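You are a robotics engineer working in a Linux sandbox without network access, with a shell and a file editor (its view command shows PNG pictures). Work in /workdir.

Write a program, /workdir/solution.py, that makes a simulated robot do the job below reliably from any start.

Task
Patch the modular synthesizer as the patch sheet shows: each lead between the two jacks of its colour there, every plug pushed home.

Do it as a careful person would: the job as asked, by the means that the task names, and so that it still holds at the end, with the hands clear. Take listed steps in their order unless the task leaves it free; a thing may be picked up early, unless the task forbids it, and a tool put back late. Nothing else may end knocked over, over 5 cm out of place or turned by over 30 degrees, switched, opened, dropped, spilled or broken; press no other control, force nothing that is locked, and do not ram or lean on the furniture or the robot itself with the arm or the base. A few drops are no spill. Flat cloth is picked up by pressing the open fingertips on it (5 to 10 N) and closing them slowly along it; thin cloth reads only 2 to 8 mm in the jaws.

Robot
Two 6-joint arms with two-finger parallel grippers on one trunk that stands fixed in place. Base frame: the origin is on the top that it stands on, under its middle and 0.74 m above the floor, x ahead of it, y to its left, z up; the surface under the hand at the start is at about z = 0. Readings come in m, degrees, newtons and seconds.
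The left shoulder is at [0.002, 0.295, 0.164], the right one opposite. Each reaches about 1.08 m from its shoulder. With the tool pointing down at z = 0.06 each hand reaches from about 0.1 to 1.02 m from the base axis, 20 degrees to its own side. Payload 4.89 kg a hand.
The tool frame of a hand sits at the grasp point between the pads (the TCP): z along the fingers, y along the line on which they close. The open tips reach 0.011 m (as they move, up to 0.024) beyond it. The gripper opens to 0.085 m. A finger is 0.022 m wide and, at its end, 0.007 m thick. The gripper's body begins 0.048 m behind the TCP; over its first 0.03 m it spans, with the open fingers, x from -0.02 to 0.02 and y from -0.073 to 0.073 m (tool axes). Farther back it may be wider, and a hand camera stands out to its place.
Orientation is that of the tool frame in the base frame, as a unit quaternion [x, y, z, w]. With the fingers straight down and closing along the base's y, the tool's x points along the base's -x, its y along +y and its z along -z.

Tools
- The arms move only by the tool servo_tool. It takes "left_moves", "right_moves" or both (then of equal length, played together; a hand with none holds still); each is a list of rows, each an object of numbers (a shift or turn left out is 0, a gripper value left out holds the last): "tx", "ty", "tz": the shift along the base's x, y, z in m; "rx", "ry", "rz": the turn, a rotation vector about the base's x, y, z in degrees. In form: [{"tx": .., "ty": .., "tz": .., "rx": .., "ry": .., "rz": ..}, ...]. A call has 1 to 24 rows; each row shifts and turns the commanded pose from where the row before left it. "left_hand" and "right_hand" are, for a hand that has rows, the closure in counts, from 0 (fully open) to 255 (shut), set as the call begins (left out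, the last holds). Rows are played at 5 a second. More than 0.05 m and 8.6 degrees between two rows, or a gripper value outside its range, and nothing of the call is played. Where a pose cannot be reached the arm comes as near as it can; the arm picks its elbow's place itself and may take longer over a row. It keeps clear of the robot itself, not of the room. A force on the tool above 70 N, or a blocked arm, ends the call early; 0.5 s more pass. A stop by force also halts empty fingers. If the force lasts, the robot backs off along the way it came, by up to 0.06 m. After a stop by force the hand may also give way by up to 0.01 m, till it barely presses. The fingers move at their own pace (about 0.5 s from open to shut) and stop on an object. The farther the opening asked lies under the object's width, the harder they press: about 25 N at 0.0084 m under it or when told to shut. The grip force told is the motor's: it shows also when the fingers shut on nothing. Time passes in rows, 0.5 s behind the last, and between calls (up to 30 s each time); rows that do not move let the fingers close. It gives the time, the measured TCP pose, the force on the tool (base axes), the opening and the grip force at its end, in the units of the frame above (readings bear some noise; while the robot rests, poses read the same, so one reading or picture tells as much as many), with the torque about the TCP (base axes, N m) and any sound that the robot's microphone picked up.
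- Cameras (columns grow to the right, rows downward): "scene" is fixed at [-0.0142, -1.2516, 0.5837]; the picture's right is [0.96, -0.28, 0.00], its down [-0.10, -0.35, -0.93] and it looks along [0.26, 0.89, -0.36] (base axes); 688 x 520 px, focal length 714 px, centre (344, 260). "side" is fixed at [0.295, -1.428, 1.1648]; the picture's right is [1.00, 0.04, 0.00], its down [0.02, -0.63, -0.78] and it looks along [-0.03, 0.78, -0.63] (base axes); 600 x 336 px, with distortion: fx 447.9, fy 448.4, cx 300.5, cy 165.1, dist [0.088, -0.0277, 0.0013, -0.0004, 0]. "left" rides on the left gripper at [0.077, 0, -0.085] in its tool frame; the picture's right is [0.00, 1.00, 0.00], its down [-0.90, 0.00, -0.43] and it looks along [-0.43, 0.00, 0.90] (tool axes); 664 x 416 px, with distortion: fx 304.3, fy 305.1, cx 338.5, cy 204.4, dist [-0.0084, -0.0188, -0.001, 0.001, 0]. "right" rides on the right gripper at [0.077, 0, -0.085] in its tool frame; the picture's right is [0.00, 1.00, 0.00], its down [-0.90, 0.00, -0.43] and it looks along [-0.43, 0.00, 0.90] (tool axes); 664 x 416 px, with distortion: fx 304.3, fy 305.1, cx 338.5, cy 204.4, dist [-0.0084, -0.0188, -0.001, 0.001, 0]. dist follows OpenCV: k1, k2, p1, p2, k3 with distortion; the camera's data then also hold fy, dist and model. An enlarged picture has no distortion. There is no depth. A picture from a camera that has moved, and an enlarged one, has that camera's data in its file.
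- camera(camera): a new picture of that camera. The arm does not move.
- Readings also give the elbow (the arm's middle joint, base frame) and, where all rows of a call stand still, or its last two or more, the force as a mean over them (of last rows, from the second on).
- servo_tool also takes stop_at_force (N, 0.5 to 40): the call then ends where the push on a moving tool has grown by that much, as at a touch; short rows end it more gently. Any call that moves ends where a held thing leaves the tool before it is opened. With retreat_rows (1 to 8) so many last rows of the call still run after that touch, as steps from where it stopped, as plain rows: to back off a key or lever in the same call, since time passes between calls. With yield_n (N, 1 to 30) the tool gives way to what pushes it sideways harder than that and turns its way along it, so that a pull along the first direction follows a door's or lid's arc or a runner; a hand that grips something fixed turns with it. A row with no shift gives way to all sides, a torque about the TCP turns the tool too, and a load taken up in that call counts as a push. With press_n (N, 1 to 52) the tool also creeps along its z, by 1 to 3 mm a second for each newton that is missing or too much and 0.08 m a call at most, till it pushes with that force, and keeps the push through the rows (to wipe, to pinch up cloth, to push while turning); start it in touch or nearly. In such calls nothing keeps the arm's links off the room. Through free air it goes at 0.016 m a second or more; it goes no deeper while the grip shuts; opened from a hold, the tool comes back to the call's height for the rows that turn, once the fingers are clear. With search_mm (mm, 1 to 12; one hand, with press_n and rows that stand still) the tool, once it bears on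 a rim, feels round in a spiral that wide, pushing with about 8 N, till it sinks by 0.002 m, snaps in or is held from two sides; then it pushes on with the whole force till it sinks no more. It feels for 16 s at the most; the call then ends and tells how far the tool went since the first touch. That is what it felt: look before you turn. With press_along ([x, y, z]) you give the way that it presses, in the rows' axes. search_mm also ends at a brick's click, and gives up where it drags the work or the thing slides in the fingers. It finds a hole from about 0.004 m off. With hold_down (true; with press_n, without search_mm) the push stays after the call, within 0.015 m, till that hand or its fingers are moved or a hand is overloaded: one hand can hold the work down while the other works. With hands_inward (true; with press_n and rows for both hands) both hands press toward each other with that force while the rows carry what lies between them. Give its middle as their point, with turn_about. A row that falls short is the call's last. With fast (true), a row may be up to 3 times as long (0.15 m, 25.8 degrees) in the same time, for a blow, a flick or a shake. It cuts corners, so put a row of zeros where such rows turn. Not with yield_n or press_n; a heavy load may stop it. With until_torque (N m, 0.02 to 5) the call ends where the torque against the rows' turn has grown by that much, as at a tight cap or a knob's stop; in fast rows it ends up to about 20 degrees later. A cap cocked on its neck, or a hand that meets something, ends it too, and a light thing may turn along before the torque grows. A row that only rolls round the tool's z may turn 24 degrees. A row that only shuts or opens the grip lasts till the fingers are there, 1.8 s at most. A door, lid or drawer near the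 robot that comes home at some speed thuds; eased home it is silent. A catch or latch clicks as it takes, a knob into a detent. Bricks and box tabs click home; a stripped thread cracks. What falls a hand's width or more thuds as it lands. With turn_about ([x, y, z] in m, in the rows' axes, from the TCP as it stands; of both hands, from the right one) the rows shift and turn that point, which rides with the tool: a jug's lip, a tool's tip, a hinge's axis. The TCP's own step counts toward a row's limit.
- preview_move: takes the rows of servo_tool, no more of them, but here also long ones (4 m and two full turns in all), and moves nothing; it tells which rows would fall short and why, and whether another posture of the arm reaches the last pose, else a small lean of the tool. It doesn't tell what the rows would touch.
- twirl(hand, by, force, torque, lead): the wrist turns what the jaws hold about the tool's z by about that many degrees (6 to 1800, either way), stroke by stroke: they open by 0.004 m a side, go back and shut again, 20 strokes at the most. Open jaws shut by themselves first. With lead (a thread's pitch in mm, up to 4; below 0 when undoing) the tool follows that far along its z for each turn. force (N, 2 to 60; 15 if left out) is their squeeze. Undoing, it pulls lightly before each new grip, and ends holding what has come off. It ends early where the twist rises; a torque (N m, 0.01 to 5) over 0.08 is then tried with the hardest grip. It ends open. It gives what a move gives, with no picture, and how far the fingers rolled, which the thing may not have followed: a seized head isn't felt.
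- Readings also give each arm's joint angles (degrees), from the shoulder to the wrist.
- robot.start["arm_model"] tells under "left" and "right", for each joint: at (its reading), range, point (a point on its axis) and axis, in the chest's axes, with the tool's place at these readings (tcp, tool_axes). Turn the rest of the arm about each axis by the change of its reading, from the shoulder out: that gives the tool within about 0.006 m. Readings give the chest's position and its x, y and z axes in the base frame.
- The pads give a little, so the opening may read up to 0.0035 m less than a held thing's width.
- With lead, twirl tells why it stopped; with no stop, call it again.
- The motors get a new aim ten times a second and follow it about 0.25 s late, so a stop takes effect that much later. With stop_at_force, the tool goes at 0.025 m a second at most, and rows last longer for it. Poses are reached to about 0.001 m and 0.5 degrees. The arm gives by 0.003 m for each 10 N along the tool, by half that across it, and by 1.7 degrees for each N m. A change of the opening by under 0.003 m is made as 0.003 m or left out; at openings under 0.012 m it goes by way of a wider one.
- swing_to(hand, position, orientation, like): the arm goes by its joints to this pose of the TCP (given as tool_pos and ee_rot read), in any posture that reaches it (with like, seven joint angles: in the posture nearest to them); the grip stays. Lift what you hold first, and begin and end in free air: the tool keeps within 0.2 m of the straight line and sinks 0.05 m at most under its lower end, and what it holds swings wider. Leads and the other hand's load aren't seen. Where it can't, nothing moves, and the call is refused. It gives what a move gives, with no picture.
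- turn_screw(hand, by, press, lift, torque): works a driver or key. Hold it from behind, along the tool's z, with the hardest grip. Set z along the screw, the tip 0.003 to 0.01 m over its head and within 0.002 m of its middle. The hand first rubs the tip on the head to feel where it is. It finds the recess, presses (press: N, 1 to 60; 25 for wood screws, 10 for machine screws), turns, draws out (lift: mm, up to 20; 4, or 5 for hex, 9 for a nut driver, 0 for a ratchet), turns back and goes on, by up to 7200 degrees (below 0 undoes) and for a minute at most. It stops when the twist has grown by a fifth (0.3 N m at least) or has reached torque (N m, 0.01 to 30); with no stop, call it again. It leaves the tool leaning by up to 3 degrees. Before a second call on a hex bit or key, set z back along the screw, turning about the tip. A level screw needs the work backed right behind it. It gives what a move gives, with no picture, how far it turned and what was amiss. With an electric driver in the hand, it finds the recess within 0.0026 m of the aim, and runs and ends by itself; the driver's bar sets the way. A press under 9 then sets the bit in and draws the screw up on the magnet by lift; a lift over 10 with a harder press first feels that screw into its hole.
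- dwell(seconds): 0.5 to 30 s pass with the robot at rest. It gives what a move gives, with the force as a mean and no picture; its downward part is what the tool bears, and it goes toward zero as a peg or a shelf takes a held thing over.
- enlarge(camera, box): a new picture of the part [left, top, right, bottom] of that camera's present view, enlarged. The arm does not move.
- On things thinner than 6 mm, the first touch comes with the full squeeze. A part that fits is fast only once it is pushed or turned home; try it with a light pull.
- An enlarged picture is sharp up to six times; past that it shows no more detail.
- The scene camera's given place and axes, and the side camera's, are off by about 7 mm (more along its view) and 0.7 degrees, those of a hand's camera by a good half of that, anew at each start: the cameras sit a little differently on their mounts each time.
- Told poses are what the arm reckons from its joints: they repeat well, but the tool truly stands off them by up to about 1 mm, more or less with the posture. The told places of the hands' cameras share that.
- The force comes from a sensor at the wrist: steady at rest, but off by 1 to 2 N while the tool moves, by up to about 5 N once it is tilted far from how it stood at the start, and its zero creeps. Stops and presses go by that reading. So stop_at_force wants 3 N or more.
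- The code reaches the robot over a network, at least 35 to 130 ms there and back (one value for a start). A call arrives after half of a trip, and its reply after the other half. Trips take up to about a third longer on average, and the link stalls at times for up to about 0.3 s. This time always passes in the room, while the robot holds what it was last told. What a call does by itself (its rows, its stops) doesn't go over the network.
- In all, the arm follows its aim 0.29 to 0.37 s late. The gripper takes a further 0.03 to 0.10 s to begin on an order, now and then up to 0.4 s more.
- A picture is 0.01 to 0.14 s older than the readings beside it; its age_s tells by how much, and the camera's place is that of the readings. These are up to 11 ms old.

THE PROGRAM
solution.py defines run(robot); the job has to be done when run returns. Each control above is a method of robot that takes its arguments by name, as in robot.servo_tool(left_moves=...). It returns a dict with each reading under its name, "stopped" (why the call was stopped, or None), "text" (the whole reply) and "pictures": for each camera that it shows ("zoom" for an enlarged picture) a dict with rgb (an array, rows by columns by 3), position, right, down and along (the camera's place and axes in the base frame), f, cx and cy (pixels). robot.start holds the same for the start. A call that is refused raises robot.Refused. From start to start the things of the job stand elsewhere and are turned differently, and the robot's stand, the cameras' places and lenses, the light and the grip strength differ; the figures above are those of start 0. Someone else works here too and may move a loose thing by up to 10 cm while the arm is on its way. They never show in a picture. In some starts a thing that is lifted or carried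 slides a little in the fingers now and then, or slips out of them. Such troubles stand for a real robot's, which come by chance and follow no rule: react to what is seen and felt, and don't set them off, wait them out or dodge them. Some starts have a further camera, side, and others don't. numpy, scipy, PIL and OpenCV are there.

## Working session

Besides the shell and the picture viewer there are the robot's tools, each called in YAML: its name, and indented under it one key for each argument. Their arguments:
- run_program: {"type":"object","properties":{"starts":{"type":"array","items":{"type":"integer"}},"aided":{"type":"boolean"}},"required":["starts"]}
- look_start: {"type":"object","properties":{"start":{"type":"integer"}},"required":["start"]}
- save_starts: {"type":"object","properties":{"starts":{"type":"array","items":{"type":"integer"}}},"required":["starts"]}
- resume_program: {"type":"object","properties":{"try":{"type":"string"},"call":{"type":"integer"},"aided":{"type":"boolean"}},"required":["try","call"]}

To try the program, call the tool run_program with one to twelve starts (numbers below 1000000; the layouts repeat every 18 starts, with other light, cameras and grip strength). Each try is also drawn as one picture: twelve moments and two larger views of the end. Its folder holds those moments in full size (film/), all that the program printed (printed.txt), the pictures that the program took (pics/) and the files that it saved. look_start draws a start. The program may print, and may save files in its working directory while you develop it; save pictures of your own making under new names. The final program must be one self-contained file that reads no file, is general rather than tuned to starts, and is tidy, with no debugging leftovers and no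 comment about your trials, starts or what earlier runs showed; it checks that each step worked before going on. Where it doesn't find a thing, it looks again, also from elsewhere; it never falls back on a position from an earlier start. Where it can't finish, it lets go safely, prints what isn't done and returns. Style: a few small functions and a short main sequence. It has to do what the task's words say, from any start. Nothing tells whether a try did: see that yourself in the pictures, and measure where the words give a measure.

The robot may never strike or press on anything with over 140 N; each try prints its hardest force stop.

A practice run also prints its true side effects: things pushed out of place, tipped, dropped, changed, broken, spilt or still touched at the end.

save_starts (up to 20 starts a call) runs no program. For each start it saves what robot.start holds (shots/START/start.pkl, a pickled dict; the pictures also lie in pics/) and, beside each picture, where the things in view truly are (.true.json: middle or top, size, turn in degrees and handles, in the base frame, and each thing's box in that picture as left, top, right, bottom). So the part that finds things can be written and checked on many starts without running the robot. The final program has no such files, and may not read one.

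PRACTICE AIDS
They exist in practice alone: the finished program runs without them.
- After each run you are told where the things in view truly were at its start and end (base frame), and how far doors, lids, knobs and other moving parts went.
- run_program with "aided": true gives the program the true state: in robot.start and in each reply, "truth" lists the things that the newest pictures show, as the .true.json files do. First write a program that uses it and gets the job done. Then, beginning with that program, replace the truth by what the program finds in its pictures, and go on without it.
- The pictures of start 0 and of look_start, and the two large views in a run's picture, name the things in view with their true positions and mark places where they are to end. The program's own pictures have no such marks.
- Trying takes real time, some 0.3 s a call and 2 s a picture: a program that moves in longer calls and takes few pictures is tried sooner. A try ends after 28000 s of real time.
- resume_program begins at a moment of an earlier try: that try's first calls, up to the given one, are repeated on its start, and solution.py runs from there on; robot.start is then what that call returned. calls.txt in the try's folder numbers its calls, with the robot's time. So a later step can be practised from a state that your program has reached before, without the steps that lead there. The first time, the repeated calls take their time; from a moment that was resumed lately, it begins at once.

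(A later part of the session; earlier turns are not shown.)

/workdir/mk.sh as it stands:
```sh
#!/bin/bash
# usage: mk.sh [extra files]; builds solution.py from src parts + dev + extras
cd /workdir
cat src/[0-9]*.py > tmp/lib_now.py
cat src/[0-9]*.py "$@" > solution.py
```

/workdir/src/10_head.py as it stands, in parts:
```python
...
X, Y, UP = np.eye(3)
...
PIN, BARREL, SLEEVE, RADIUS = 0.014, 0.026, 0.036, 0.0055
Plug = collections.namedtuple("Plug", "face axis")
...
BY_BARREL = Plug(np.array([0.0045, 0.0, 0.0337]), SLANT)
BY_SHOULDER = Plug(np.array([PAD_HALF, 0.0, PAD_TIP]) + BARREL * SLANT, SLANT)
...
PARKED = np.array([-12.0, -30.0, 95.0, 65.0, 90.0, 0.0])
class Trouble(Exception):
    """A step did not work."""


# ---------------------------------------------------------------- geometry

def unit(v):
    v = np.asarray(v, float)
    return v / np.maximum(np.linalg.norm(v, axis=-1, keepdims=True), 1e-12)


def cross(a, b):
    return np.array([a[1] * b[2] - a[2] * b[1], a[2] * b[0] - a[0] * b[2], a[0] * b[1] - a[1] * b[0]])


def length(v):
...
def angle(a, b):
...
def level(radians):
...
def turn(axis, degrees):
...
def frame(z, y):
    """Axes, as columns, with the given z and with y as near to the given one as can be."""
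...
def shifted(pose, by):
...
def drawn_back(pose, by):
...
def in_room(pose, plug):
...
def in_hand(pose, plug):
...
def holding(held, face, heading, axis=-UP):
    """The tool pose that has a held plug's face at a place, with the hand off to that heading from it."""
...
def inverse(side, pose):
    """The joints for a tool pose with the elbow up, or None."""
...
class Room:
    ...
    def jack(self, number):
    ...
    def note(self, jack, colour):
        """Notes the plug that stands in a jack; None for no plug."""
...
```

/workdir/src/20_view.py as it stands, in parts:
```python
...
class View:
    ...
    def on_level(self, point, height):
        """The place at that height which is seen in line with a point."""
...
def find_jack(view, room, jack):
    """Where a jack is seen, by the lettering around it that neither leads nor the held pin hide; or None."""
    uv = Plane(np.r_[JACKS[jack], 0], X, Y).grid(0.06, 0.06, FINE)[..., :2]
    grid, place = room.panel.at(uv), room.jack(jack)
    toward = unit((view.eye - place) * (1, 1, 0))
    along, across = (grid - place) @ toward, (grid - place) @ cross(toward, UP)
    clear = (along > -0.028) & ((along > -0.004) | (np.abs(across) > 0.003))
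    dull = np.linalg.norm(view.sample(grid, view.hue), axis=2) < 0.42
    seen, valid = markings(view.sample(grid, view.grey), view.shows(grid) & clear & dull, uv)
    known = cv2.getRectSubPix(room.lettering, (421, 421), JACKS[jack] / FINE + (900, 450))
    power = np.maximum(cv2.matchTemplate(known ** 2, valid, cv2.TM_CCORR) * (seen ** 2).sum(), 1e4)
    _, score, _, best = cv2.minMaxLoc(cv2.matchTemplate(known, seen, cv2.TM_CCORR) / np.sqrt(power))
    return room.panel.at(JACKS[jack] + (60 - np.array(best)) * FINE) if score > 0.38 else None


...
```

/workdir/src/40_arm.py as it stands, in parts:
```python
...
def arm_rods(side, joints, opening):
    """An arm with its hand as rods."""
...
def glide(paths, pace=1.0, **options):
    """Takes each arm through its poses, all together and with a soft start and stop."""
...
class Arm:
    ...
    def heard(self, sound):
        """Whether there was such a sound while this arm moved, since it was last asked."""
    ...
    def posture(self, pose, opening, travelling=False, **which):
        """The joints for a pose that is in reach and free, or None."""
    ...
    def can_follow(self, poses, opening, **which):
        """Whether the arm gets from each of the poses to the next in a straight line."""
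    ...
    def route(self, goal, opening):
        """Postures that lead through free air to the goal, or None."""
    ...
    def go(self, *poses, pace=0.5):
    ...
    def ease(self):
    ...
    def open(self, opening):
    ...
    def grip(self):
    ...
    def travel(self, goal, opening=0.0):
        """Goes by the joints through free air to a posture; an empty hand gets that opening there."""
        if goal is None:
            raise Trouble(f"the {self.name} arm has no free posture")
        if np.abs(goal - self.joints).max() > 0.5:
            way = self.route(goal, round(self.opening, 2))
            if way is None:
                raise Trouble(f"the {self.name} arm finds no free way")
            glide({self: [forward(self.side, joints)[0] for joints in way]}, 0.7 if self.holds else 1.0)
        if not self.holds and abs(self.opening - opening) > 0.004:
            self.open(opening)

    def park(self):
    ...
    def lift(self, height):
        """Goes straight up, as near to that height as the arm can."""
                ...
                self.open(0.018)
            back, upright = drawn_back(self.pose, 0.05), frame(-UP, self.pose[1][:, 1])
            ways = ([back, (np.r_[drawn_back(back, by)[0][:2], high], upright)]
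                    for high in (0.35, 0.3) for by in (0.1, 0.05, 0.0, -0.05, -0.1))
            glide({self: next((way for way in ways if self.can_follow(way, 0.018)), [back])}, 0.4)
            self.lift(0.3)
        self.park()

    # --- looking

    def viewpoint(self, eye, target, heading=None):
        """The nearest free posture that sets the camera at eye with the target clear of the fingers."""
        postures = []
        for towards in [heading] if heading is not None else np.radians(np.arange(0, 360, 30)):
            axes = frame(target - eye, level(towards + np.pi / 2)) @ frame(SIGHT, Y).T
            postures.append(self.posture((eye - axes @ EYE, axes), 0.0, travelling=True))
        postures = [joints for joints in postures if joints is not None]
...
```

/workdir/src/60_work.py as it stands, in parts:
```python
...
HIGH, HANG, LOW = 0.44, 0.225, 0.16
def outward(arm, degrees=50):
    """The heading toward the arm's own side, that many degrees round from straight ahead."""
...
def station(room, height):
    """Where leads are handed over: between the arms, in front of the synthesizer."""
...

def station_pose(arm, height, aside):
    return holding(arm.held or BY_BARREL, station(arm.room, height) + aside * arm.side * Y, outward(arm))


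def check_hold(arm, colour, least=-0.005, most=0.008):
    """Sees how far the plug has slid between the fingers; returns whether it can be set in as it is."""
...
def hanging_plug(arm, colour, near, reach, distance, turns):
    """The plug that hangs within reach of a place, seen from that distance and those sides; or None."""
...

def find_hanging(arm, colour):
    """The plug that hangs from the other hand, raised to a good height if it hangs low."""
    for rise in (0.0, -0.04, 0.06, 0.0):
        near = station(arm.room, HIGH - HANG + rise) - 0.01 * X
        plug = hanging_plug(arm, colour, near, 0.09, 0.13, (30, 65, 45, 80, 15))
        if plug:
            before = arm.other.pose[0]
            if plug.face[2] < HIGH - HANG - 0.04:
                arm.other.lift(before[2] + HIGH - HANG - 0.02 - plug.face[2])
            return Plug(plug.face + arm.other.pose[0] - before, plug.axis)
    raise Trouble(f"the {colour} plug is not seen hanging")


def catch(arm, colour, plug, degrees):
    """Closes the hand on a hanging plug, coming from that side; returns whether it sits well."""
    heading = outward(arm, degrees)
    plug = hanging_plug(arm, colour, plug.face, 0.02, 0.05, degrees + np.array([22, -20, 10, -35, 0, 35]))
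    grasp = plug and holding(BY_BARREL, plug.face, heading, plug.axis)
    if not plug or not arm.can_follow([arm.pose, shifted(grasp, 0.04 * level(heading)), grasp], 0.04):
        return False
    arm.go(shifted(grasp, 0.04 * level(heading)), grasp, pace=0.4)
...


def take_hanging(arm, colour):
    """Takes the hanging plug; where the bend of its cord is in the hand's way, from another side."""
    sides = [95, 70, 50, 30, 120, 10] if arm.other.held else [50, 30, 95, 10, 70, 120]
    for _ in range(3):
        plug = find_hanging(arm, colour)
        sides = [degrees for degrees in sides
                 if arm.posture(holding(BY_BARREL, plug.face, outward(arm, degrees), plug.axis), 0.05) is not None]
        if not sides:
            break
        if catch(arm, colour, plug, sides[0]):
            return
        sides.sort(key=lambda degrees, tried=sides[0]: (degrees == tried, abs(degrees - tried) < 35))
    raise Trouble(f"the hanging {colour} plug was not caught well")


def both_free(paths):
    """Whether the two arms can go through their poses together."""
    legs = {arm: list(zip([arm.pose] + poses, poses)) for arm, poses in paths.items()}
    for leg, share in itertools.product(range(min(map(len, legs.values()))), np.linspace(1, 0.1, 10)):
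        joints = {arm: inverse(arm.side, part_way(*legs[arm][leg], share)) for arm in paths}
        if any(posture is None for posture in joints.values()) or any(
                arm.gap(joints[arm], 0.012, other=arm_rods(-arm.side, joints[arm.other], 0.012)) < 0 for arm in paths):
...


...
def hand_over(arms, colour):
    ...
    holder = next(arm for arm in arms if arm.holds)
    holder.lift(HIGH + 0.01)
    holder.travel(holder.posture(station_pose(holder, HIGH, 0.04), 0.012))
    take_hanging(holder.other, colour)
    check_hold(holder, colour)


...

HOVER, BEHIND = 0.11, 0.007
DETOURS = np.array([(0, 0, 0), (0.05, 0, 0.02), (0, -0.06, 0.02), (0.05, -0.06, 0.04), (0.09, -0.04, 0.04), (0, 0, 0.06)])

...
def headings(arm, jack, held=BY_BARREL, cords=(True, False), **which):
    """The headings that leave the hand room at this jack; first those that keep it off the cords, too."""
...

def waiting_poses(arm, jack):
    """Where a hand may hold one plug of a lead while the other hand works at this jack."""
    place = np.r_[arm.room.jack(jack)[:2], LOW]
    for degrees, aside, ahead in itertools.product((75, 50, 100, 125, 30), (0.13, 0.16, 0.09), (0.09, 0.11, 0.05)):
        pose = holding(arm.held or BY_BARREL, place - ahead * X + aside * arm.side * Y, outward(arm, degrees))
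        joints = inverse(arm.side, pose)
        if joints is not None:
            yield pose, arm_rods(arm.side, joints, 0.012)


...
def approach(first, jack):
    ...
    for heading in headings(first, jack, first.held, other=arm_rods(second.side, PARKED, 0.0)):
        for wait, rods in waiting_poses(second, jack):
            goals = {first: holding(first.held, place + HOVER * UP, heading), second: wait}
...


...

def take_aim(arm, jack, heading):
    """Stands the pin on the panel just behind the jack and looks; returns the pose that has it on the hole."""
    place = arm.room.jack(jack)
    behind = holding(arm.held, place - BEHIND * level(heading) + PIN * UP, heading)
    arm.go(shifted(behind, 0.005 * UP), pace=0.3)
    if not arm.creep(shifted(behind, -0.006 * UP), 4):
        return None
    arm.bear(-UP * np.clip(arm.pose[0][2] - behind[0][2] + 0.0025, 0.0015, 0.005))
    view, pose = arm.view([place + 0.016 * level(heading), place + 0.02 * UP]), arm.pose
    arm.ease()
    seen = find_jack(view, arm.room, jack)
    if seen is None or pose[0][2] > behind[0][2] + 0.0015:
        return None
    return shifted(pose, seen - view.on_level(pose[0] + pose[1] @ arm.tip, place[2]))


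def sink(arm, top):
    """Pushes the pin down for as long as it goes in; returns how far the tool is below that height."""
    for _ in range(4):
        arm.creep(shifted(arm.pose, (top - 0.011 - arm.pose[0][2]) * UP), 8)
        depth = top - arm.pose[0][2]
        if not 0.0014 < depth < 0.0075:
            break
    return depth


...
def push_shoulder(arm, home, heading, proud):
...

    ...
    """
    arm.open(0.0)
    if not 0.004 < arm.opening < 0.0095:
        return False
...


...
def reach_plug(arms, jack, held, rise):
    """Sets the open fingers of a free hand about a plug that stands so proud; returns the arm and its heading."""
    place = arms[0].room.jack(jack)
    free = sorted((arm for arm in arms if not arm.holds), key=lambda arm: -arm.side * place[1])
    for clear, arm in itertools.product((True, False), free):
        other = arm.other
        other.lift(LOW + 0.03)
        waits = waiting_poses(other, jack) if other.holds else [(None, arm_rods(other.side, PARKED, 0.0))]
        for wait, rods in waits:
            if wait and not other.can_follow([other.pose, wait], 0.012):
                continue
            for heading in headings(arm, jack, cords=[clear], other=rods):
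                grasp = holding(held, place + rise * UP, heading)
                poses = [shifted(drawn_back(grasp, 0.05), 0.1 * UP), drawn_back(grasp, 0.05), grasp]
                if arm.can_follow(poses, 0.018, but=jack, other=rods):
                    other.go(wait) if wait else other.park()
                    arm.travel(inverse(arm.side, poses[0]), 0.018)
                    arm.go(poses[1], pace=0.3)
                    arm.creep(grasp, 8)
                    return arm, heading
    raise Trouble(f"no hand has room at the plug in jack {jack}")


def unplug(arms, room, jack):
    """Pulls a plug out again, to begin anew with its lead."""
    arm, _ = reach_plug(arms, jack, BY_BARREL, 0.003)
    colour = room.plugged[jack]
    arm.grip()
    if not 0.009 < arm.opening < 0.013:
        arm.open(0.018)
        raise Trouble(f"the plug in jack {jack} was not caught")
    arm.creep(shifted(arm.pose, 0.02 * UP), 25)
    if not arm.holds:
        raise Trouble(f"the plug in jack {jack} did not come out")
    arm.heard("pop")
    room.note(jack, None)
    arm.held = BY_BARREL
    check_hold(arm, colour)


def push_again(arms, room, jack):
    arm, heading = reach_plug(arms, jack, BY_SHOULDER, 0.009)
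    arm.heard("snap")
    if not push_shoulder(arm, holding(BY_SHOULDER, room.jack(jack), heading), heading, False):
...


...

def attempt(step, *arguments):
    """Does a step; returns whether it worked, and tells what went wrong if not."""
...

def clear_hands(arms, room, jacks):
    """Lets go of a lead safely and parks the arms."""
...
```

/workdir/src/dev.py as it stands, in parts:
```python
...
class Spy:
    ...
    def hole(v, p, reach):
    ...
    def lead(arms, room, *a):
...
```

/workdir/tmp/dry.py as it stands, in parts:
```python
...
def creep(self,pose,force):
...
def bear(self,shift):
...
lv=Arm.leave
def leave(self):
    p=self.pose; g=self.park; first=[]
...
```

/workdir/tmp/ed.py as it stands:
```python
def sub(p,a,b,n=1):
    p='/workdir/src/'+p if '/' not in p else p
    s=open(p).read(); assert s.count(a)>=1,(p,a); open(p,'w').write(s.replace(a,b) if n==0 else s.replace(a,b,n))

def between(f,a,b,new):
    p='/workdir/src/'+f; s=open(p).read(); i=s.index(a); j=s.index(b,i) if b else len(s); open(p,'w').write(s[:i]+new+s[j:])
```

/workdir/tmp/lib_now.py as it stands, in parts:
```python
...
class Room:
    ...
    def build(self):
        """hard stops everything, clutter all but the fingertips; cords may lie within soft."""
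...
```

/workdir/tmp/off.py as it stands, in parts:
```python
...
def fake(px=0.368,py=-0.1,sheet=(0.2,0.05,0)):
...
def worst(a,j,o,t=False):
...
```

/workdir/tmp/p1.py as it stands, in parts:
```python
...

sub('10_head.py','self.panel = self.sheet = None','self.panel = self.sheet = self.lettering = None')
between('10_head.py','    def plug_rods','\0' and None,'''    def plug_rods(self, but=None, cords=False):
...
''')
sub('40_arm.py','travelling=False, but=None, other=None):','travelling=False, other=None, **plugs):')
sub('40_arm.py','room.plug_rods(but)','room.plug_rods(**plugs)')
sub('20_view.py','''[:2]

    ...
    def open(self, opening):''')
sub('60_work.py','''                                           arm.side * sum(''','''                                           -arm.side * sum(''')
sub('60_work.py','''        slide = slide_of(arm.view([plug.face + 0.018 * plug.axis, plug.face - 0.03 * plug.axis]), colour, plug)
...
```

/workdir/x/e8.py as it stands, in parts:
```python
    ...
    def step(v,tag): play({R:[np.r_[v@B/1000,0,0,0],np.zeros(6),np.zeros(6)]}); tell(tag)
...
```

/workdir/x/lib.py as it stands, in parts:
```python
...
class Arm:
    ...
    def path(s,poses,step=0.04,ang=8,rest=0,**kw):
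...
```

```bash
cd /workdir && awk -F'p' '{print}' runs/026_start2/trace.txt | sed -n '/p5[3-9]\]/,/p8[0-9]\]/p' | grep -v "rough_places" | cut -c1-190 | head -30; python x/pics.py 4 0.6 026_start2:58,59,61,62,63,64,70,71 026_start5:149,150,158,159
```

```text
[197 t365.0 p54]  find lying_plugs red ['1.00 [0.2323 0.2595 0.0062] [-0.86  0.51 -0.05] err [ 0.7 -0.1 -0.7]']
[197 t365.0 p54] plan_pick ('left', ([0.2323, 0.2595, 0.0062]), ([ 0.97, -0.  ,  0.26]), 0.018, 'chir', (0.0))
[201 t371.6 p55]  find still_there red ['1.00 [0.2331 0.2592 0.0059] [-0.85  0.5   0.17] err [0.  0.1 1.9]']
[201 t371.6 p55] still_there True
[203 t376.1 p55]  creep left False rest mm [-0.5 -0.2 -1.1] F [-0.9 -0.9  0.6] w 0.018
[204 t377.3 p55] pick_up
[213 t403.1 p57]  find hanging_plug red ['1.00 [ 0.1681 -0.0105  0.1902] [-0.45 -0.07 -0.89] err [0.2 1.8 2.5]']
[218 t409.0 p59]  find hanging_plug red ['0.97 [ 0.1673 -0.0101  0.1902] [-0.48 -0.03 -0.88] err [0.7 1.7 2.5]']
[222 t416.6 p60] check_hold right True 0.0107 -0.8 true-held(n,y,a) [([-1.7,  0.1, -1.9])]
[222 t416.6 p60] catch right red 50 ok
[222 t416.6 p60] check_hold left False 0.0107 None true-held(n,y,a) [([-1.9,  0.2, -6.2])]
[225 t425.3 p60] pass_on
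[230 t431.1 p62]  find hanging_plug red ['0.97 [ 0.1788 -0.0125  0.2295] [-0.07  0.34 -0.94] err [-0.5 -2.9  1.6]']
[235 t440.3 p64]  find hanging_plug red ['1.00 [ 0.1775 -0.0133  0.2296] [-0.08  0.36 -0.93] err [ 0.7 -1.8  1.6]']
[238 t447.3 p64] check_hold left False 0.0 None true-held(n,y,a) [([-1.6, -0.2, -2.2])]
[240 t451.0 p64] catch left red 120 MISS
[246 t464.1 p66]  find hanging_plug red ['0.97 [ 0.184  -0.0153  0.2264] [-0.06  0.33 -0.94] err [ 0.4 -2.2  1.8]']
[251 t473.3 p68]  find hanging_plug red ['1.00 [ 0.1835 -0.0158  0.226 ] [-0.05  0.35 -0.94] err [ 0.9 -1.6  2.2]']
[254 t480.3 p68] check_hold left False 0.0 None true-held(n,y,a) [([-0.4, -0. , -2.5])]
[256 t483.8 p68] catch left red 120 MISS
[262 t496.9 p70]  find hanging_plug red ['0.98 [ 0.1853 -0.0163  0.2246] [-0.09  0.3  -0.95] err [-0.2 -1.6  2.4]']
[267 t506.2 p72]  find hanging_plug red ['1.00 [ 0.1851 -0.016   0.2245] [-0.07  0.36 -0.93] err [ 0.2 -1.2  2.7]']
[270 t513.5 p72] check_hold left False 0.0 None true-held(n,y,a) [([-0.4,  0. , -3.2])]
[272 t517.1 p72] catch left red 120 MISS
[272 t517.1 p72] next_step TROUBLE the hanging red plug was not caught well
[283 t539.8 p76]  find hanging_plug red ['0.98 [ 0.1865 -0.0162  0.2234] [-0.05  0.34 -0.94] err [ 0.9 -2.2  2.7]']
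[288 t549.0 p78]  find hanging_plug red ['1.00 [ 0.1863 -0.0163  0.2235] [-0.05  0.35 -0.94] err [ 1.1 -2.   2.7]']
[291 t556.0 p78] check_hold left False 0.0 None true-held(n,y,a) [([-1.2, -0.2, -3.7])]
[293 t559.7 p78] catch left red 120 MISS
[299 t572.6 p80]  find hanging_plug red ['0.98 [ 0.1872 -0.0156  0.2234] [-0.06  0.33 -0.94] err [ 0.1 -2.9  1.7]']
```

View /workdir/tmp/a.png

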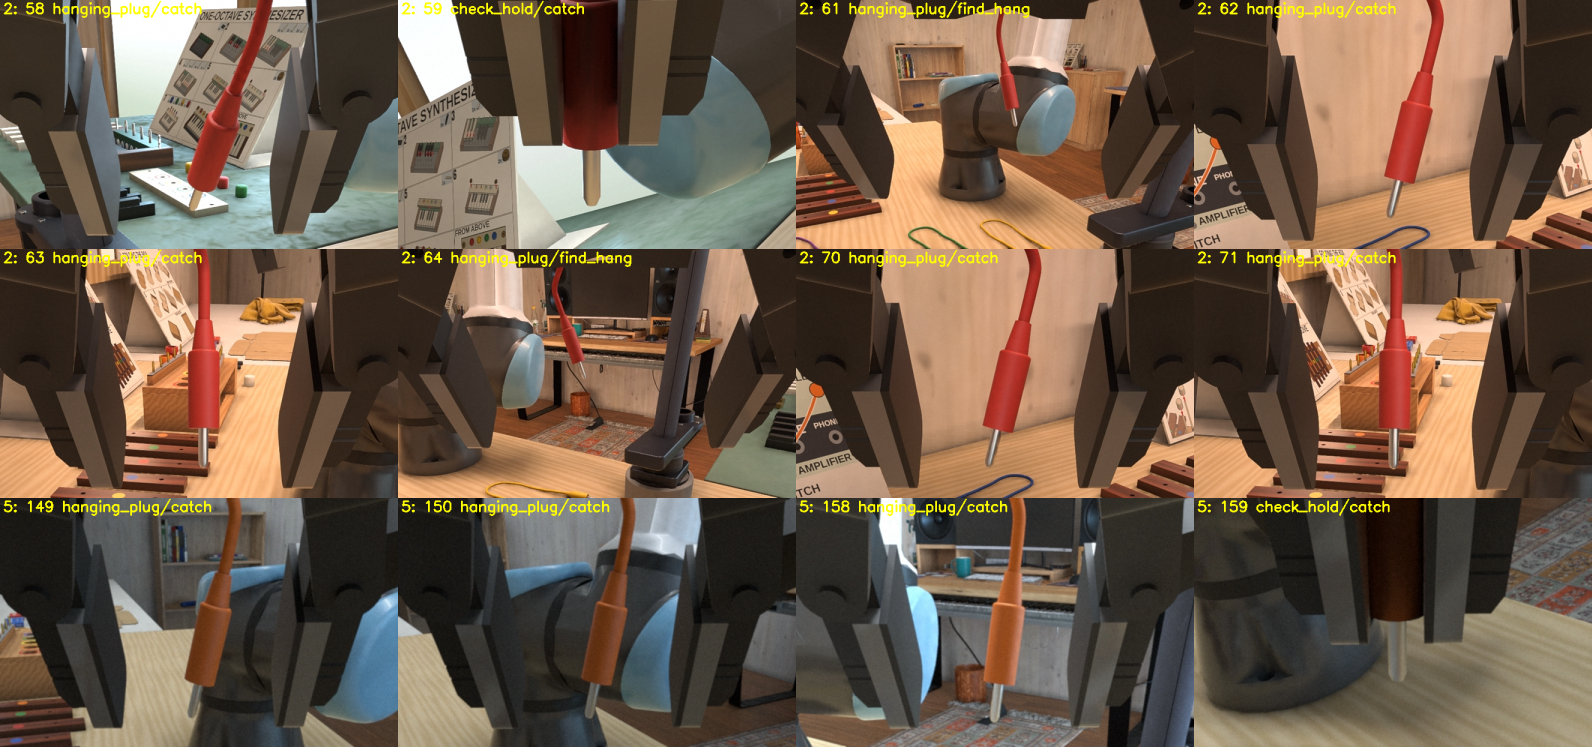

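```bash
cd /workdir && python - <<'E'
import sys; sys.path.insert(0,'tmp')
from ed import *
w='60_work.py'
# A
sub(w,'''def waiting_poses(arm, jack):
    """Where a hand may hold one plug of a lead while the other hand works at this jack."""
    place = np.r_[arm.room.jack(jack)[:2], LOW]
    for degrees, aside, ahead in itertools.product((75, 50, 100, 125, 30), (0.13, 0.16, 0.09), (0.09, 0.11, 0.05)):
        pose = holding(arm.held or BY_BARREL, place - ahead * X + aside * arm.side * Y, outward(arm, degrees))
        joints = inverse(arm.side, pose)
        if joints is not None:
            yield pose, arm_rods(arm.side, joints, 0.012)
''','''def waiting_poses(arm, jack, heading):
    """Where a hand may hold its plug, with the cord well clear of the other hand at this jack and heading."""
    place = np.r_[arm.room.jack(jack)[:2], LOW]
    for degrees, aside, ahead in itertools.product((75, 50, 100, 125, 30), (0.13, 0.16, 0.09),
                                                   (-0.09, -0.11, -0.05, -0.02, 0.01, 0.05)):
        offset = ahead * X + aside * arm.side * Y
        pose = holding(arm.held or BY_BARREL, place + offset, outward(arm, degrees))
        joints = inverse(arm.side, pose)
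        if joints is not None and angle(offset, level(heading)) > 75:
            yield pose, arm_rods(arm.side, joints, 0.012)
''')
sub(w,'in waiting_poses(second, jack):','in waiting_poses(second, jack, heading):')
between(w,'    for clear, arm in itertools.product((True, False), free):','    raise Trouble(f"no hand has room','''    for clear, arm in itertools.product((True, False), free):
        other, parked = arm.other, arm_rods(-arm.side, PARKED, 0.0)
        other.lift(LOW + 0.03)
        for heading in headings(arm, jack, cords=[clear], other=parked):
            grasp = holding(held, place + rise * UP, heading)
            poses = [shifted(drawn_back(grasp, 0.05), 0.1 * UP), drawn_back(grasp, 0.05), grasp]
            for wait, rods in waiting_poses(other, jack, heading) if other.holds else [(None, parked)]:
                if arm.can_follow(poses, 0.018, but=jack, other=rods) and (
                        not wait or other.can_follow([other.pose, wait], 0.012)):
                    other.go(wait) if wait else other.park()
                    arm.travel(inverse(arm.side, poses[0]), 0.018)
                    arm.go(poses[1], pace=0.3)
                    return arm, heading, not arm.creep(grasp, 8)
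''')
sub(w,'''    """Sets the open fingers of a free hand about a plug that stands so proud; returns the arm and its heading."""''',
'''    """Sets a free hand's open fingers about a plug that stands so proud; returns the arm, its heading, and whether it got there."""''')
# G
between(w,'def unplug','def push_again','''def unplug(arms, room, jack):
    """Pulls a plug out again, to begin anew with its lead."""
    arm, _, arrived = reach_plug(arms, jack, BY_BARREL, 0.003)
    colour = room.plugged[jack]
    arm.grip()
    if not 0.009 < arm.opening < 0.013:
        if arrived and not arm.holds:
            room.note(jack, None)
        arm.open(0.018)
        raise Trouble(f"the plug in jack {jack} was not caught")
    arm.creep(shifted(arm.pose, 0.02 * UP), 25)
    if not arm.holds:
        raise Trouble(f"the plug in jack {jack} did not come out")
    arm.heard("pop")
    room.note(jack, None)
    arm.held = BY_BARREL
    check_hold(arm, colour)


''')
sub(w,'arm, heading = reach_plug(arms, jack, BY_SHOULDER, 0.009)','arm, heading, _ = reach_plug(arms, jack, BY_SHOULDER, 0.009)')
# C
between(w,'    arm.open(0.0)\n    if not 0.004','    arm.ease()\n    return done','''    unloaded = arm.force
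    arm.open(0.0)
    if not 0.004 < arm.opening < 0.0095:
        return False
    arm.bear(home[0] - 0.004 * UP - arm.pose[0])
    done = arm.heard("snap") or not proud and arm.pose[0][2] < home[0][2] + 0.002
    for along, across in ((0, 0), (0, 0), (2, 0), (-2, 0), (0, 1.5), (0, -1.5), (4, 0), (-4, 0), (0, 0)):
        if not done:
            give = (arm.force - unloaded) * (1, 1, 0) / STIFFNESS
            arm.bear(give + (along * level(heading) + across * level(heading + np.pi / 2)) / 1000)
            done = arm.heard("snap")
''')
sub(w,'HOVER, BEHIND = 0.11, 0.007\n','HOVER, BEHIND, STIFFNESS = 0.11, 0.007, 3000\n')
# D
between(w,'def take_aim','def sink','''def take_aim(arm, jack, heading):
    """Stands the pin on the panel just behind the jack and looks; returns the pose that has it on the hole.

    There is none if the pin stands on a cord, or if the plug turns out to lean in the fingers, which is noted.
    """
    place = arm.room.jack(jack)
    behind = holding(arm.held, place - BEHIND * level(heading) + PIN * UP, heading)
    arm.go(shifted(behind, 0.005 * UP), pace=0.3)
    if not arm.creep(shifted(behind, -0.006 * UP), 4):
        return None
    arm.bear(-UP * np.clip(arm.pose[0][2] - behind[0][2] + 0.0015, 0.0015, 0.005))
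    view, pose = arm.view([place + 0.016 * level(heading), place + 0.02 * UP]), arm.pose
    arm.ease()
    tip, plug = view.on_level(pose[0] + pose[1] @ arm.tip, place[2]), in_room(pose, arm.held)
    lean = (tip - plug.face) @ level(heading)
    if pose[0][2] > behind[0][2] + 0.0025:
        return None
    if abs(lean) > 0.004:
        axis = unit(plug.axis * (PIN + BARREL / 2) + 0.8 * lean * level(heading))
        arm.held = in_hand(pose, Plug(plug.face + BARREL / 2 * (axis - plug.axis), axis))
        return None
    return shifted(pose, find_jack(view, arm.room, jack) - tip)


''')
sub('20_view.py','''that neither leads nor the held pin hide; or None."""''','''that neither leads nor the held pin hide; else where it was."""''')
sub('20_view.py','if score > 0.38 else None','if score > 0.38 else place')
sub(w,'''    for _ in range(3):
        arm.lift(holding''','''    for _ in range(4):
        arm.lift(holding''')
# E
sub(w,'''def station_pose(arm, height, aside):
    return holding(arm.held or BY_BARREL, station(arm.room, height) + aside * arm.side * Y, outward(arm))
''','''def station_pose(arm, height, aside, degrees=50):
    return holding(arm.held or BY_BARREL, station(arm.room, height) + aside * arm.side * Y, outward(arm, degrees))
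''')
between(w,'def find_hanging','def catch','''def find_hanging(arm, colour):
    """The plug that hangs from the other hand, brought to the station if it hangs far from there."""
    holder, middle = arm.other, station(arm.room, HIGH - HANG) - 0.01 * X
    for rise in (0.0, -0.04, 0.06, 0.0):
        plug = hanging_plug(arm, colour, middle + rise * UP, 0.09, 0.13, (30, 65, 45, 80, 15))
        if plug:
            off = middle - (0.01, 0, 0.015) - plug.face
            if length(off) < 0.04 or not holder.can_follow([holder.pose, shifted(holder.pose, off)], 0.012):
                return plug
            holder.go(shifted(holder.pose, off), pace=0.3)
            return Plug(plug.face + off, plug.axis)
    raise Trouble(f"the {colour} plug is not seen hanging")


''')
between(w,'def take_hanging','def both_free','''def take_hanging(arm, colour):
    """Takes the hanging plug; where the bend of its cord is in the way, with one hand or both turned otherwise."""
    holder, tried = arm.other, []
    for turned, tries in ((50, 2), (95, 1), (10, 1)):
        holder.lift(HIGH + 0.01)
        holder.travel(holder.posture(station_pose(holder, HIGH, 0.04, turned), 0.012))
        for _ in range(tries):
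            plug = find_hanging(arm, colour)
            sides = [degrees for degrees in ((95, 70, 50, 30, 120, 10) if holder.held else (50, 30, 95, 10, 70, 120))
                     if arm.posture(holding(BY_BARREL, plug.face, outward(arm, degrees), plug.axis), 0.05) is not None]
            if not sides:
                break
            side = min(sides, key=lambda side: sum(max(0, 40 - abs(side + turned - last)) for last in tried))
            tried.append(side + turned)
            if catch(arm, colour, plug, side):
                return
        arm.park()
    raise Trouble(f"the hanging {colour} plug was not caught well")


''')
sub(w,'''    holder.lift(HIGH + 0.01)
    holder.travel(holder.posture(station_pose(holder, HIGH, 0.04), 0.012))
    take_hanging(holder.other, colour)''','''    take_hanging(holder.other, colour)''')
# B
between('40_arm.py','    def leave(self):','    # --- looking','''    def rise(self, degrees):
        """Turns by that much and rises with the fingers down, so that any cord slides off; fails if one tugs."""
        low = self.pose[0] + 0.02 * UP, turn(UP, degrees) @ self.pose[1]
        upright = frame(-UP, low[1][:, 1])
        ways = ([low, (np.r_[drawn_back(low, by)[0][:2], high], upright)]
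                for high in (0.35, 0.3) for by in (0.1, 0.05, 0.0, -0.05, -0.1))
        way = next((way for way in ways if self.can_follow(way, 0.018)), None)
        if way:
            glide({self: way}, 0.7, stop_at_force=7)

    def leave(self):
        """Draws the open hand back and rises, turning out from under a cord that has caught on it; then parks."""
        if self.pose[0][2] < 0.28:
            if self.opening < 0.015:
                self.open(0.018)
            back = drawn_back(self.pose, 0.05)
            for degrees in (0, -50 * self.side, 50 * self.side):
                self.go(back, pace=0.4)
                if attempt(self.rise, degrees):
                    break
            self.lift(0.3)
        self.park()

''')
between(w,'def attempt','def clear_hands','')
sub('10_head.py','''    """A step did not work."""

''','''    """A step did not work."""


def attempt(step, *arguments):
    """Does a step; returns whether it worked, and tells what went wrong if not."""
    try:
        step(*arguments)
    except Trouble as trouble:
        print(f"Trouble: {trouble}.")
        return False
    return True

''')
E
./mk.sh; (python tmp/dry.py 0.268 > tmp/d1.txt 2>&1 &  python tmp/dry.py 0.318 0.368 > tmp/d2.txt 2>&1; wait); cat tmp/d1.txt tmp/d2.txt | cut -c1-200; cat x/state.py
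```

```text
0.268 -0.1 ['purple', 'blue', 'yellow', 'red', 'green', 'orange'] 16
   7@60 15@165 2@150 14@180 1@165 16@60 0@75 12@90 4@150 18@75 6@120 19@60 ['0.00^0.35', '0.03^0.35', '0.03^0.30']
   home 12 views 4 T 922 cpu 49
   unreachable [(15, 'no hand has room at th'), (1, 'no hand has room at th')]
0.268 -0.05 ['red', 'blue', 'yellow', 'purple', 'green', 'orange'] 1
   0@180 12@105 2@165 14@105 1@180 16@90 7@75 15@180 4@150 18@75 6@120 19@75 ['0.00^0.30', '0.06^0.35', '0.06^0.35']
   home 12 views 4 T 937 cpu 14
   unreachable [(0, 'the left arm finds no '), (15, 'no hand has room at th')]
0.268 0.0 ['red', 'blue', 'yellow', 'purple', 'green', 'orange'] 1
   0@180 12@105 2@180 14@105 1@180 16@105 7@75 15@180 4@165 18@90 6@120 19@75 ['0.00^0.35']
   home 12 views 4 T 925 cpu 13
   unreachable [(15, 'no hand has room at th')]
0.268 0.05 ['red', 'yellow', 'blue', 'purple', 'green', 'orange'] 2
   0@195 12@105 1@195 16@105 2@180 14@105 7@90 15@180 4@180 18@90 6@165 19@90 []
   home 12 views 4 T 956 cpu 15
   unreachable [(1, 'no hand has room at th'), (15, 'no hand has room at th')]
0.268 0.1 ['blue', 'yellow', 'red', 'purple', 'green', 'orange'] 4
   2@195 14@105 1@60 16@105 0@45 12@105 7@105 15@180 4@180 18@105 6@180 19@105 []
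   home 12 views 4 T 938 cpu 17
   unreachable [(1, 'no hand has room at th'), (15, 'no hand has room at th')]
0.318 -0.1 ['red', 'blue', 'yellow', 'purple', 'green', 'orange'] 1
   0@180 12@105 2@180 14@105 1@180 16@90 7@90 15@180 4@180 18@90 6@180 19@90 ['0.00^0.35']
   home 12 views 4 T 932 cpu 13
   unreachable [(0, 'the left arm finds no '), (15, 'no hand has room at th')]
0.318 -0.05 ['red', 'blue', 'yellow', 'purple', 'green', 'orange'] 0
   0@180 12@105 2@180 14@105 1@180 16@105 7@90 15@180 4@180 18@90 6@180 19@90 ['0.06^0.35']
   home 12 views 4 T 946 cpu 12
   unreachable [(0, 'the left arm finds no '), (15, 'no hand has room at th')]
0.318 0.0 ['red', 'blue', 'yellow', 'purple', 'green', 'orange'] 1
   0@180 12@105 2@180 14@105 1@180 16@105 7@90 15@180 4@180 18@90 6@180 19@90 []
   home 12 views 4 T 930 cpu 13
   unreachable [(15, 'no hand has room at th')]
0.318 0.05 ['red', 'yellow', 'blue', 'purple', 'green', 'orange'] 2
   0@195 12@105 1@195 16@105 2@180 14@105 7@105 15@180 4@180 18@105 6@180 19@105 []
   home 12 views 4 T 947 cpu 14
   unreachable [(15, 'no hand has room at th')]
0.318 0.1 ['blue', 'yellow', 'red', 'purple', 'green', 'orange'] 4
   2@195 14@105 1@75 16@105 0@75 12@105 7@105 15@180 4@180 18@105 6@180 19@105 []
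   home 12 views 4 T 930 cpu 16
   unreachable [(1, 'no hand has room at th'), (15, 'no hand has room at th')]
0.368 -0.1 ['red', 'blue', 'yellow', 'purple', 'green', 'orange'] 0
   0@180 12@105 2@180 14@105 1@180 16@105 7@90 15@180 4@180 18@105 6@180 19@105 []
   home 12 views 4 T 932 cpu 12
   unreachable [(15, 'no hand has room at th')]
0.368 -0.05 ['red', 'blue', 'yellow', 'purple', 'green', 'orange'] 0
   0@180 12@105 2@180 14@105 1@180 16@105 7@105 15@180 4@180 18@105 6@180 19@105 []
   home 12 views 4 T 929 cpu 12
   unreachable [(15, 'no hand has room at th')]
0.368 0.0 ['red', 'blue', 'yellow', 'purple', 'green', 'orange'] 0
   0@180 12@105 2@180 14@105 1@180 16@105 7@105 15@180 4@180 18@105 6@180 19@105 []
   home 12 views 4 T 930 cpu 12
   unreachable [(15, 'no hand has room at th')]
0.368 0.05 ['red', 'blue', 'yellow', 'purple', 'green', 'orange'] 0
   0@195 12@105 2@180 14@105 1@180 16@105 7@105 15@180 4@180 18@105 6@180 19@105 []
   home 12 views 4 T 935 cpu 12
   unreachable [(15, 'no hand has room at th')]
0.368 0.1 ['red', 'yellow', 'blue', 'purple', 'green', 'orange'] 2
   0@210 12@105 1@195 16@105 2@195 14@105 7@105 15@180 4@180 18@105 6@180 19@105 []
   home 12 views 4 T 944 cpu 10
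   unreachable [(1, 'no hand has room at th'), (15, 'no hand has room at th')]
"""state.py RUN : prints code for restore(robot) -> arms, room, patch with that run's calibration"""
import sys,pickle,numpy as np
D=pickle.load(open('/workdir/runs/'+sys.argv[1]+'/log.pkl','rb'))
if 'state' in D: S=D['state']
else:
    S={}
    for e in [e for e in D['log'] if 'mount' in e]: S[e['cam']]=(e['mount'].tolist(),e['white'].tolist())
print(f'''
PATCH={{'red':[0,12],'yellow':[1,16],'orange':[6,19],'purple':[15,7],'blue':[2,14],'green':[4,18]}}
def restore(robot):
    robot=Spy(robot); room=Room()
    first=robot.dwell(seconds=0.5); pics={{n:robot.camera(camera=n)['pictures'][n] for n in ('left','right')}}
    robot.start={{**first,'pictures':pics}}
    arms=[Arm(robot,s,room) for s in (1,-1)]
    arms[0].other,arms[1].other=arms[::-1]
    room.panel=Plane(*map(np.array,{[a.tolist() for a in D['panel']]})); room.sheet=Plane(*map(np.array,{[a.tolist() for a in D['sheet']]})); room.build()
    S={S}
    for a in arms:
        a.mount,a.white=map(np.array,S[a.name]); a.gripping=0.002<a.opening<0.0125
    return arms,room
''')
```

```bash
cd /workdir && python - <<'E'
import sys; sys.path.insert(0,'tmp')
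from ed import *
sub('40_arm.py','''        if way:
            glide({self: way}, 0.7, stop_at_force=7)
''','''        if way is None:
            raise Trouble(f"the {self.name} hand has no room to rise")
        glide({self: way}, 0.7, stop_at_force=7)
''')
E
./mk.sh; cat > tmp/t37.py <<'E'
import sys; sys.path[:0]=['/workdir/tmp']
from off import *
for px,py in ((0.318,-0.1),(0.318,-0.05),(0.268,-0.05)):
    arms,room=fake(px,py); L,R=arms
    room.plugged={j:'r' for j in (0,12,2,14,1,16,7,15,4,18,6,19)}; room.build()
    for h in headings(L,0):
        for held,rise in ((BY_SHOULDER,0.009),(BY_BARREL,0.003)):
            g=holding(held,room.jack(0)+rise*UP,h); j=inverse(1,shifted(drawn_back(g,0.05),0.1*UP))
            print(px,py,round(np.degrees(h)),None if j is None else np.round(j),worst(L,j,0.0,True),j is not None and L.route(j,0.0) is not None)
E
python tmp/t37.py
```

```text
0.318 -0.1 180 [ 63. -12. 127. 132. 121.  58.] ('ballsolid', -0.0) False
0.318 -0.1 180 [ 65. -11. 130. 135. 121.  60.] ('ballsolid', 0.0103) False
0.318 -0.1 165 [ 59. -18. 133. 142. 113.  38.] ('ballsolid', -0.0293) False
0.318 -0.1 165 [ 60. -16. 136. 146. 114.  39.] ('ballsolid', -0.0218) False
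0.318 -0.1 105 [ 23. -32. 139. 130.  63. -47.] ('ballsolid', -0.0048) False
0.318 -0.1 105 [ 20. -33. 143. 133.  62. -49.] ('ballsolid', 0.0015) False
0.318 -0.1 90 [ 18. -29. 135. 118.  57. -68.] ('ballsolid', 0.0191) True
0.318 -0.1 90 [ 16. -29. 139. 121.  56. -71.] ('ballsolid', 0.0265) True
0.318 -0.1 75 [ 16. -23. 129. 107.  55. -88.] ('ballsolid', 0.035) True
0.318 -0.1 75 [ 14. -22. 133. 110.  55. -91.] ('ballsolid', 0.0417) True
0.318 -0.1 60 [  17.  -16.  122.   97.   56. -105.] ('ballsolid', 0.047) True
0.318 -0.1 60 [  15.  -15.  125.  100.   56. -108.] ('tipsolid', 0.0433) True
0.318 -0.1 45 [  19.   -9.  115.   89.   59. -120.] ('ballsolid', 0.0593) True
0.318 -0.1 45 [  18.   -8.  118.   92.   59. -122.] ('tipsolid', 0.0433) True
0.318 -0.1 15 [  26.    3.  101.   76.   68. -144.] ('tipsolid', 0.071) True
0.318 -0.1 15 [  25.    5.  103.   80.   68. -145.] ('tipsolid', 0.0433) True
0.318 -0.1 180 [ 63. -12. 127. 132. 121.  58.] ('ballsolid', -0.0) False
0.318 -0.1 180 [ 65. -11. 130. 135. 121.  60.] ('ballsolid', 0.0103) False
0.318 -0.1 165 [ 59. -18. 133. 142. 113.  38.] ('ballsolid', -0.0293) False
0.318 -0.1 165 [ 60. -16. 136. 146. 114.  39.] ('ballsolid', -0.0218) False
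0.318 -0.1 150 [ 51. -23. 137. 147. 102.  18.] ('ballsolid', -0.0494) False
0.318 -0.1 150 [ 52. -22. 141. 152. 102.  18.] ('ballsolid', -0.0457) False
0.318 -0.1 105 [ 23. -32. 139. 130.  63. -47.] ('ballsolid', -0.0048) False
0.318 -0.1 105 [ 20. -33. 143. 133.  62. -49.] ('ballsolid', 0.0015) False
0.318 -0.1 90 [ 18. -29. 135. 118.  57. -68.] ('ballsolid', 0.0191) True
0.318 -0.1 90 [ 16. -29. 139. 121.  56. -71.] ('ballsolid', 0.0265) True
0.318 -0.1 75 [ 16. -23. 129. 107.  55. -88.] ('ballsolid', 0.035) True
0.318 -0.1 75 [ 14. -22. 133. 110.  55. -91.] ('ballsolid', 0.0417) True
0.318 -0.1 60 [  17.  -16.  122.   97.   56. -105.] ('ballsolid', 0.047) True
0.318 -0.1 60 [  15.  -15.  125.  100.   56. -108.] ('tipsolid', 0.0433) True
0.318 -0.1 45 [  19.   -9.  115.   89.   59. -120.] ('ballsolid', 0.0593) True
0.318 -0.1 45 [  18.   -8.  118.   92.   59. -122.] ('tipsolid', 0.0433) True
0.318 -0.1 30 [  23.   -3.  108.   82.   63. -133.] ('tipsolid', 0.071) True
0.318 -0.1 30 [  21.   -1.  110.   85.   63. -134.] ('tipsolid', 0.0433) True
0.318 -0.1 15 [  26.    3.  101.   76.   68. -144.] ('tipsolid', 0.071) True
0.318 -0.1 15 [  25.    5.  103.   80.   68. -145.] ('tipsolid', 0.0433) True
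0.318 -0.05 180 [ 59. -21. 133. 132. 119.  54.] ('ballsolid', 0.0035) False
0.318 -0.05 180 [ 61. -19. 136. 136. 120.  56.] ('ballsolid', 0.0115) True
0.318 -0.05 165 [ 53. -27. 138. 140. 111.  33.] ('ballsolid', -0.0221) False
0.318 -0.05 165 [ 55. -26. 142. 145. 111.  34.] ('ballsolid', -0.0185) False
0.318 -0.05 90 [  7. -37. 136. 104.  55. -82.] ('tipsolid', 0.071) True
0.318 -0.05 90 [  4. -37. 140. 106.  55. -85.] ('tipsolid', 0.0433) True
0.318 -0.05 75 [   7.  -29.  130.   96.   55. -100.] ('tipsolid', 0.071) True
0.318 -0.05 75 [   5.  -28.  134.   98.   56. -103.] ('tipsolid', 0.0433) True
0.318 -0.05 60 [   9.  -21.  124.   89.   58. -115.] ('tipsolid', 0.071) True
0.318 -0.05 60 [   7.  -20.  127.   92.   58. -117.] ('tipsolid', 0.0433) True
0.318 -0.05 45 [  12.  -14.  117.   83.   61. -128.] ('tipsolid', 0.071) True
0.318 -0.05 45 [  11.  -12.  120.   87.   62. -130.] ('tipsolid', 0.0433) True
0.318 -0.05 15 [  21.   -1.  105.   74.   70. -149.] ('tipsolid', 0.071) True
0.318 -0.05 15 [  20.    1.  107.   78.   71. -150.] ('tipsolid', 0.0433) True
0.318 -0.05 180 [ 59. -21. 133. 132. 119.  54.] ('ballsolid', 0.0035) False
0.318 -0.05 180 [ 61. -19. 136. 136. 120.  56.] ('ballsolid', 0.0115) True
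0.318 -0.05 165 [ 53. -27. 138. 140. 111.  33.] ('ballsolid', -0.0221) False
0.318 -0.05 165 [ 55. -26. 142. 145. 111.  34.] ('ballsolid', -0.0185) False
0.318 -0.05 90 [  7. -37. 136. 104.  55. -82.] ('tipsolid', 0.071) True
0.318 -0.05 90 [  4. -37. 140. 106.  55. -85.] ('tipsolid', 0.0433) True
0.318 -0.05 75 [   7.  -29.  130.   96.   55. -100.] ('tipsolid', 0.071) True
0.318 -0.05 75 [   5.  -28.  134.   98.   56. -103.] ('tipsolid', 0.0433) True
0.318 -0.05 60 [   9.  -21.  124.   89.   58. -115.] ('tipsolid', 0.071) True
0.318 -0.05 60 [   7.  -20.  127.   92.   58. -117.] ('tipsolid', 0.0433) True
0.318 -0.05 45 [  12.  -14.  117.   83.   61. -128.] ('tipsolid', 0.071) True
0.318 -0.05 45 [  11.  -12.  120.   87.   62. -130.] ('tipsolid', 0.0433) True
0.318 -0.05 30 [  16.   -7.  111.   78.   65. -139.] ('tipsolid', 0.071) True
0.318 -0.05 30 [  15.   -5.  113.   82.   66. -140.] ('tipsolid', 0.0433) True
0.318 -0.05 15 [  21.   -1.  105.   74.   70. -149.] ('tipsolid', 0.071) True
0.318 -0.05 15 [  20.    1.  107.   78.   71. -150.] ('tipsolid', 0.0433) True
0.268 -0.05 180 [ 67. -22. 132. 125. 122.  63.] ('ballsolid', -0.0156) False
0.268 -0.05 180 [ 69. -20. 135. 129. 122.  65.] ('ballsolid', -0.0058) False
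0.268 -0.05 75 [  8. -37. 134.  92.  55. -98.] ('ballsolid', 0.0669) True
0.268 -0.05 75 [   6.  -37.  138.   94.   56. -101.] ('tipsolid', 0.0433) True
0.268 -0.05 60 [  11.  -28.  128.   87.   57. -113.] ('tipsolid', 0.071) True
0.268 -0.05 60 [   9.  -28.  132.   90.   58. -116.] ('tipsolid', 0.0433) True
0.268 -0.05 45 [  14.  -20.  122.   82.   60. -126.] ('tipsolid', 0.071) True
0.268 -0.05 45 [  13.  -19.  125.   86.   61. -128.] ('tipsolid', 0.0433) True
0.268 -0.05 15 [  23.   -7.  110.   74.   69. -147.] ('tipsolid', 0.071) True
0.268 -0.05 15 [  22.   -5.  112.   78.   70. -148.] ('tipsolid', 0.0433) True
0.268 -0.05 180 [ 67. -22. 132. 125. 122.  63.] ('ballsolid', -0.0156) False
0.268 -0.05 180 [ 69. -20. 135. 129. 122.  65.] ('ballsolid', -0.0058) False
0.268 -0.05 75 [  8. -37. 134.  92.  55. -98.] ('ballsolid', 0.0669) True
0.268 -0.05 75 [   6.  -37.  138.   94.   56. -101.] ('tipsolid', 0.0433) True
0.268 -0.05 60 [  11.  -28.  128.   87.   57. -113.] ('tipsolid', 0.071) True
0.268 -0.05 60 [   9.  -28.  132.   90.   58. -116.] ('tipsolid', 0.0433) True
0.268 -0.05 45 [  14.  -20.  122.   82.   60. -126.] ('tipsolid', 0.071) True
0.268 -0.05 45 [  13.  -19.  125.   86.   61. -128.] ('tipsolid', 0.0433) True
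0.268 -0.05 30 [  19.  -13.  116.   78.   65. -137.] ('tipsolid', 0.071) True
0.268 -0.05 30 [  17.  -11.  119.   82.   65. -138.] ('tipsolid', 0.0433) True
0.268 -0.05 15 [  23.   -7.  110.   74.   69. -147.] ('tipsolid', 0.071) True
0.268 -0.05 15 [  22.   -5.  112.   78.   70. -148.] ('tipsolid', 0.0433) True
```

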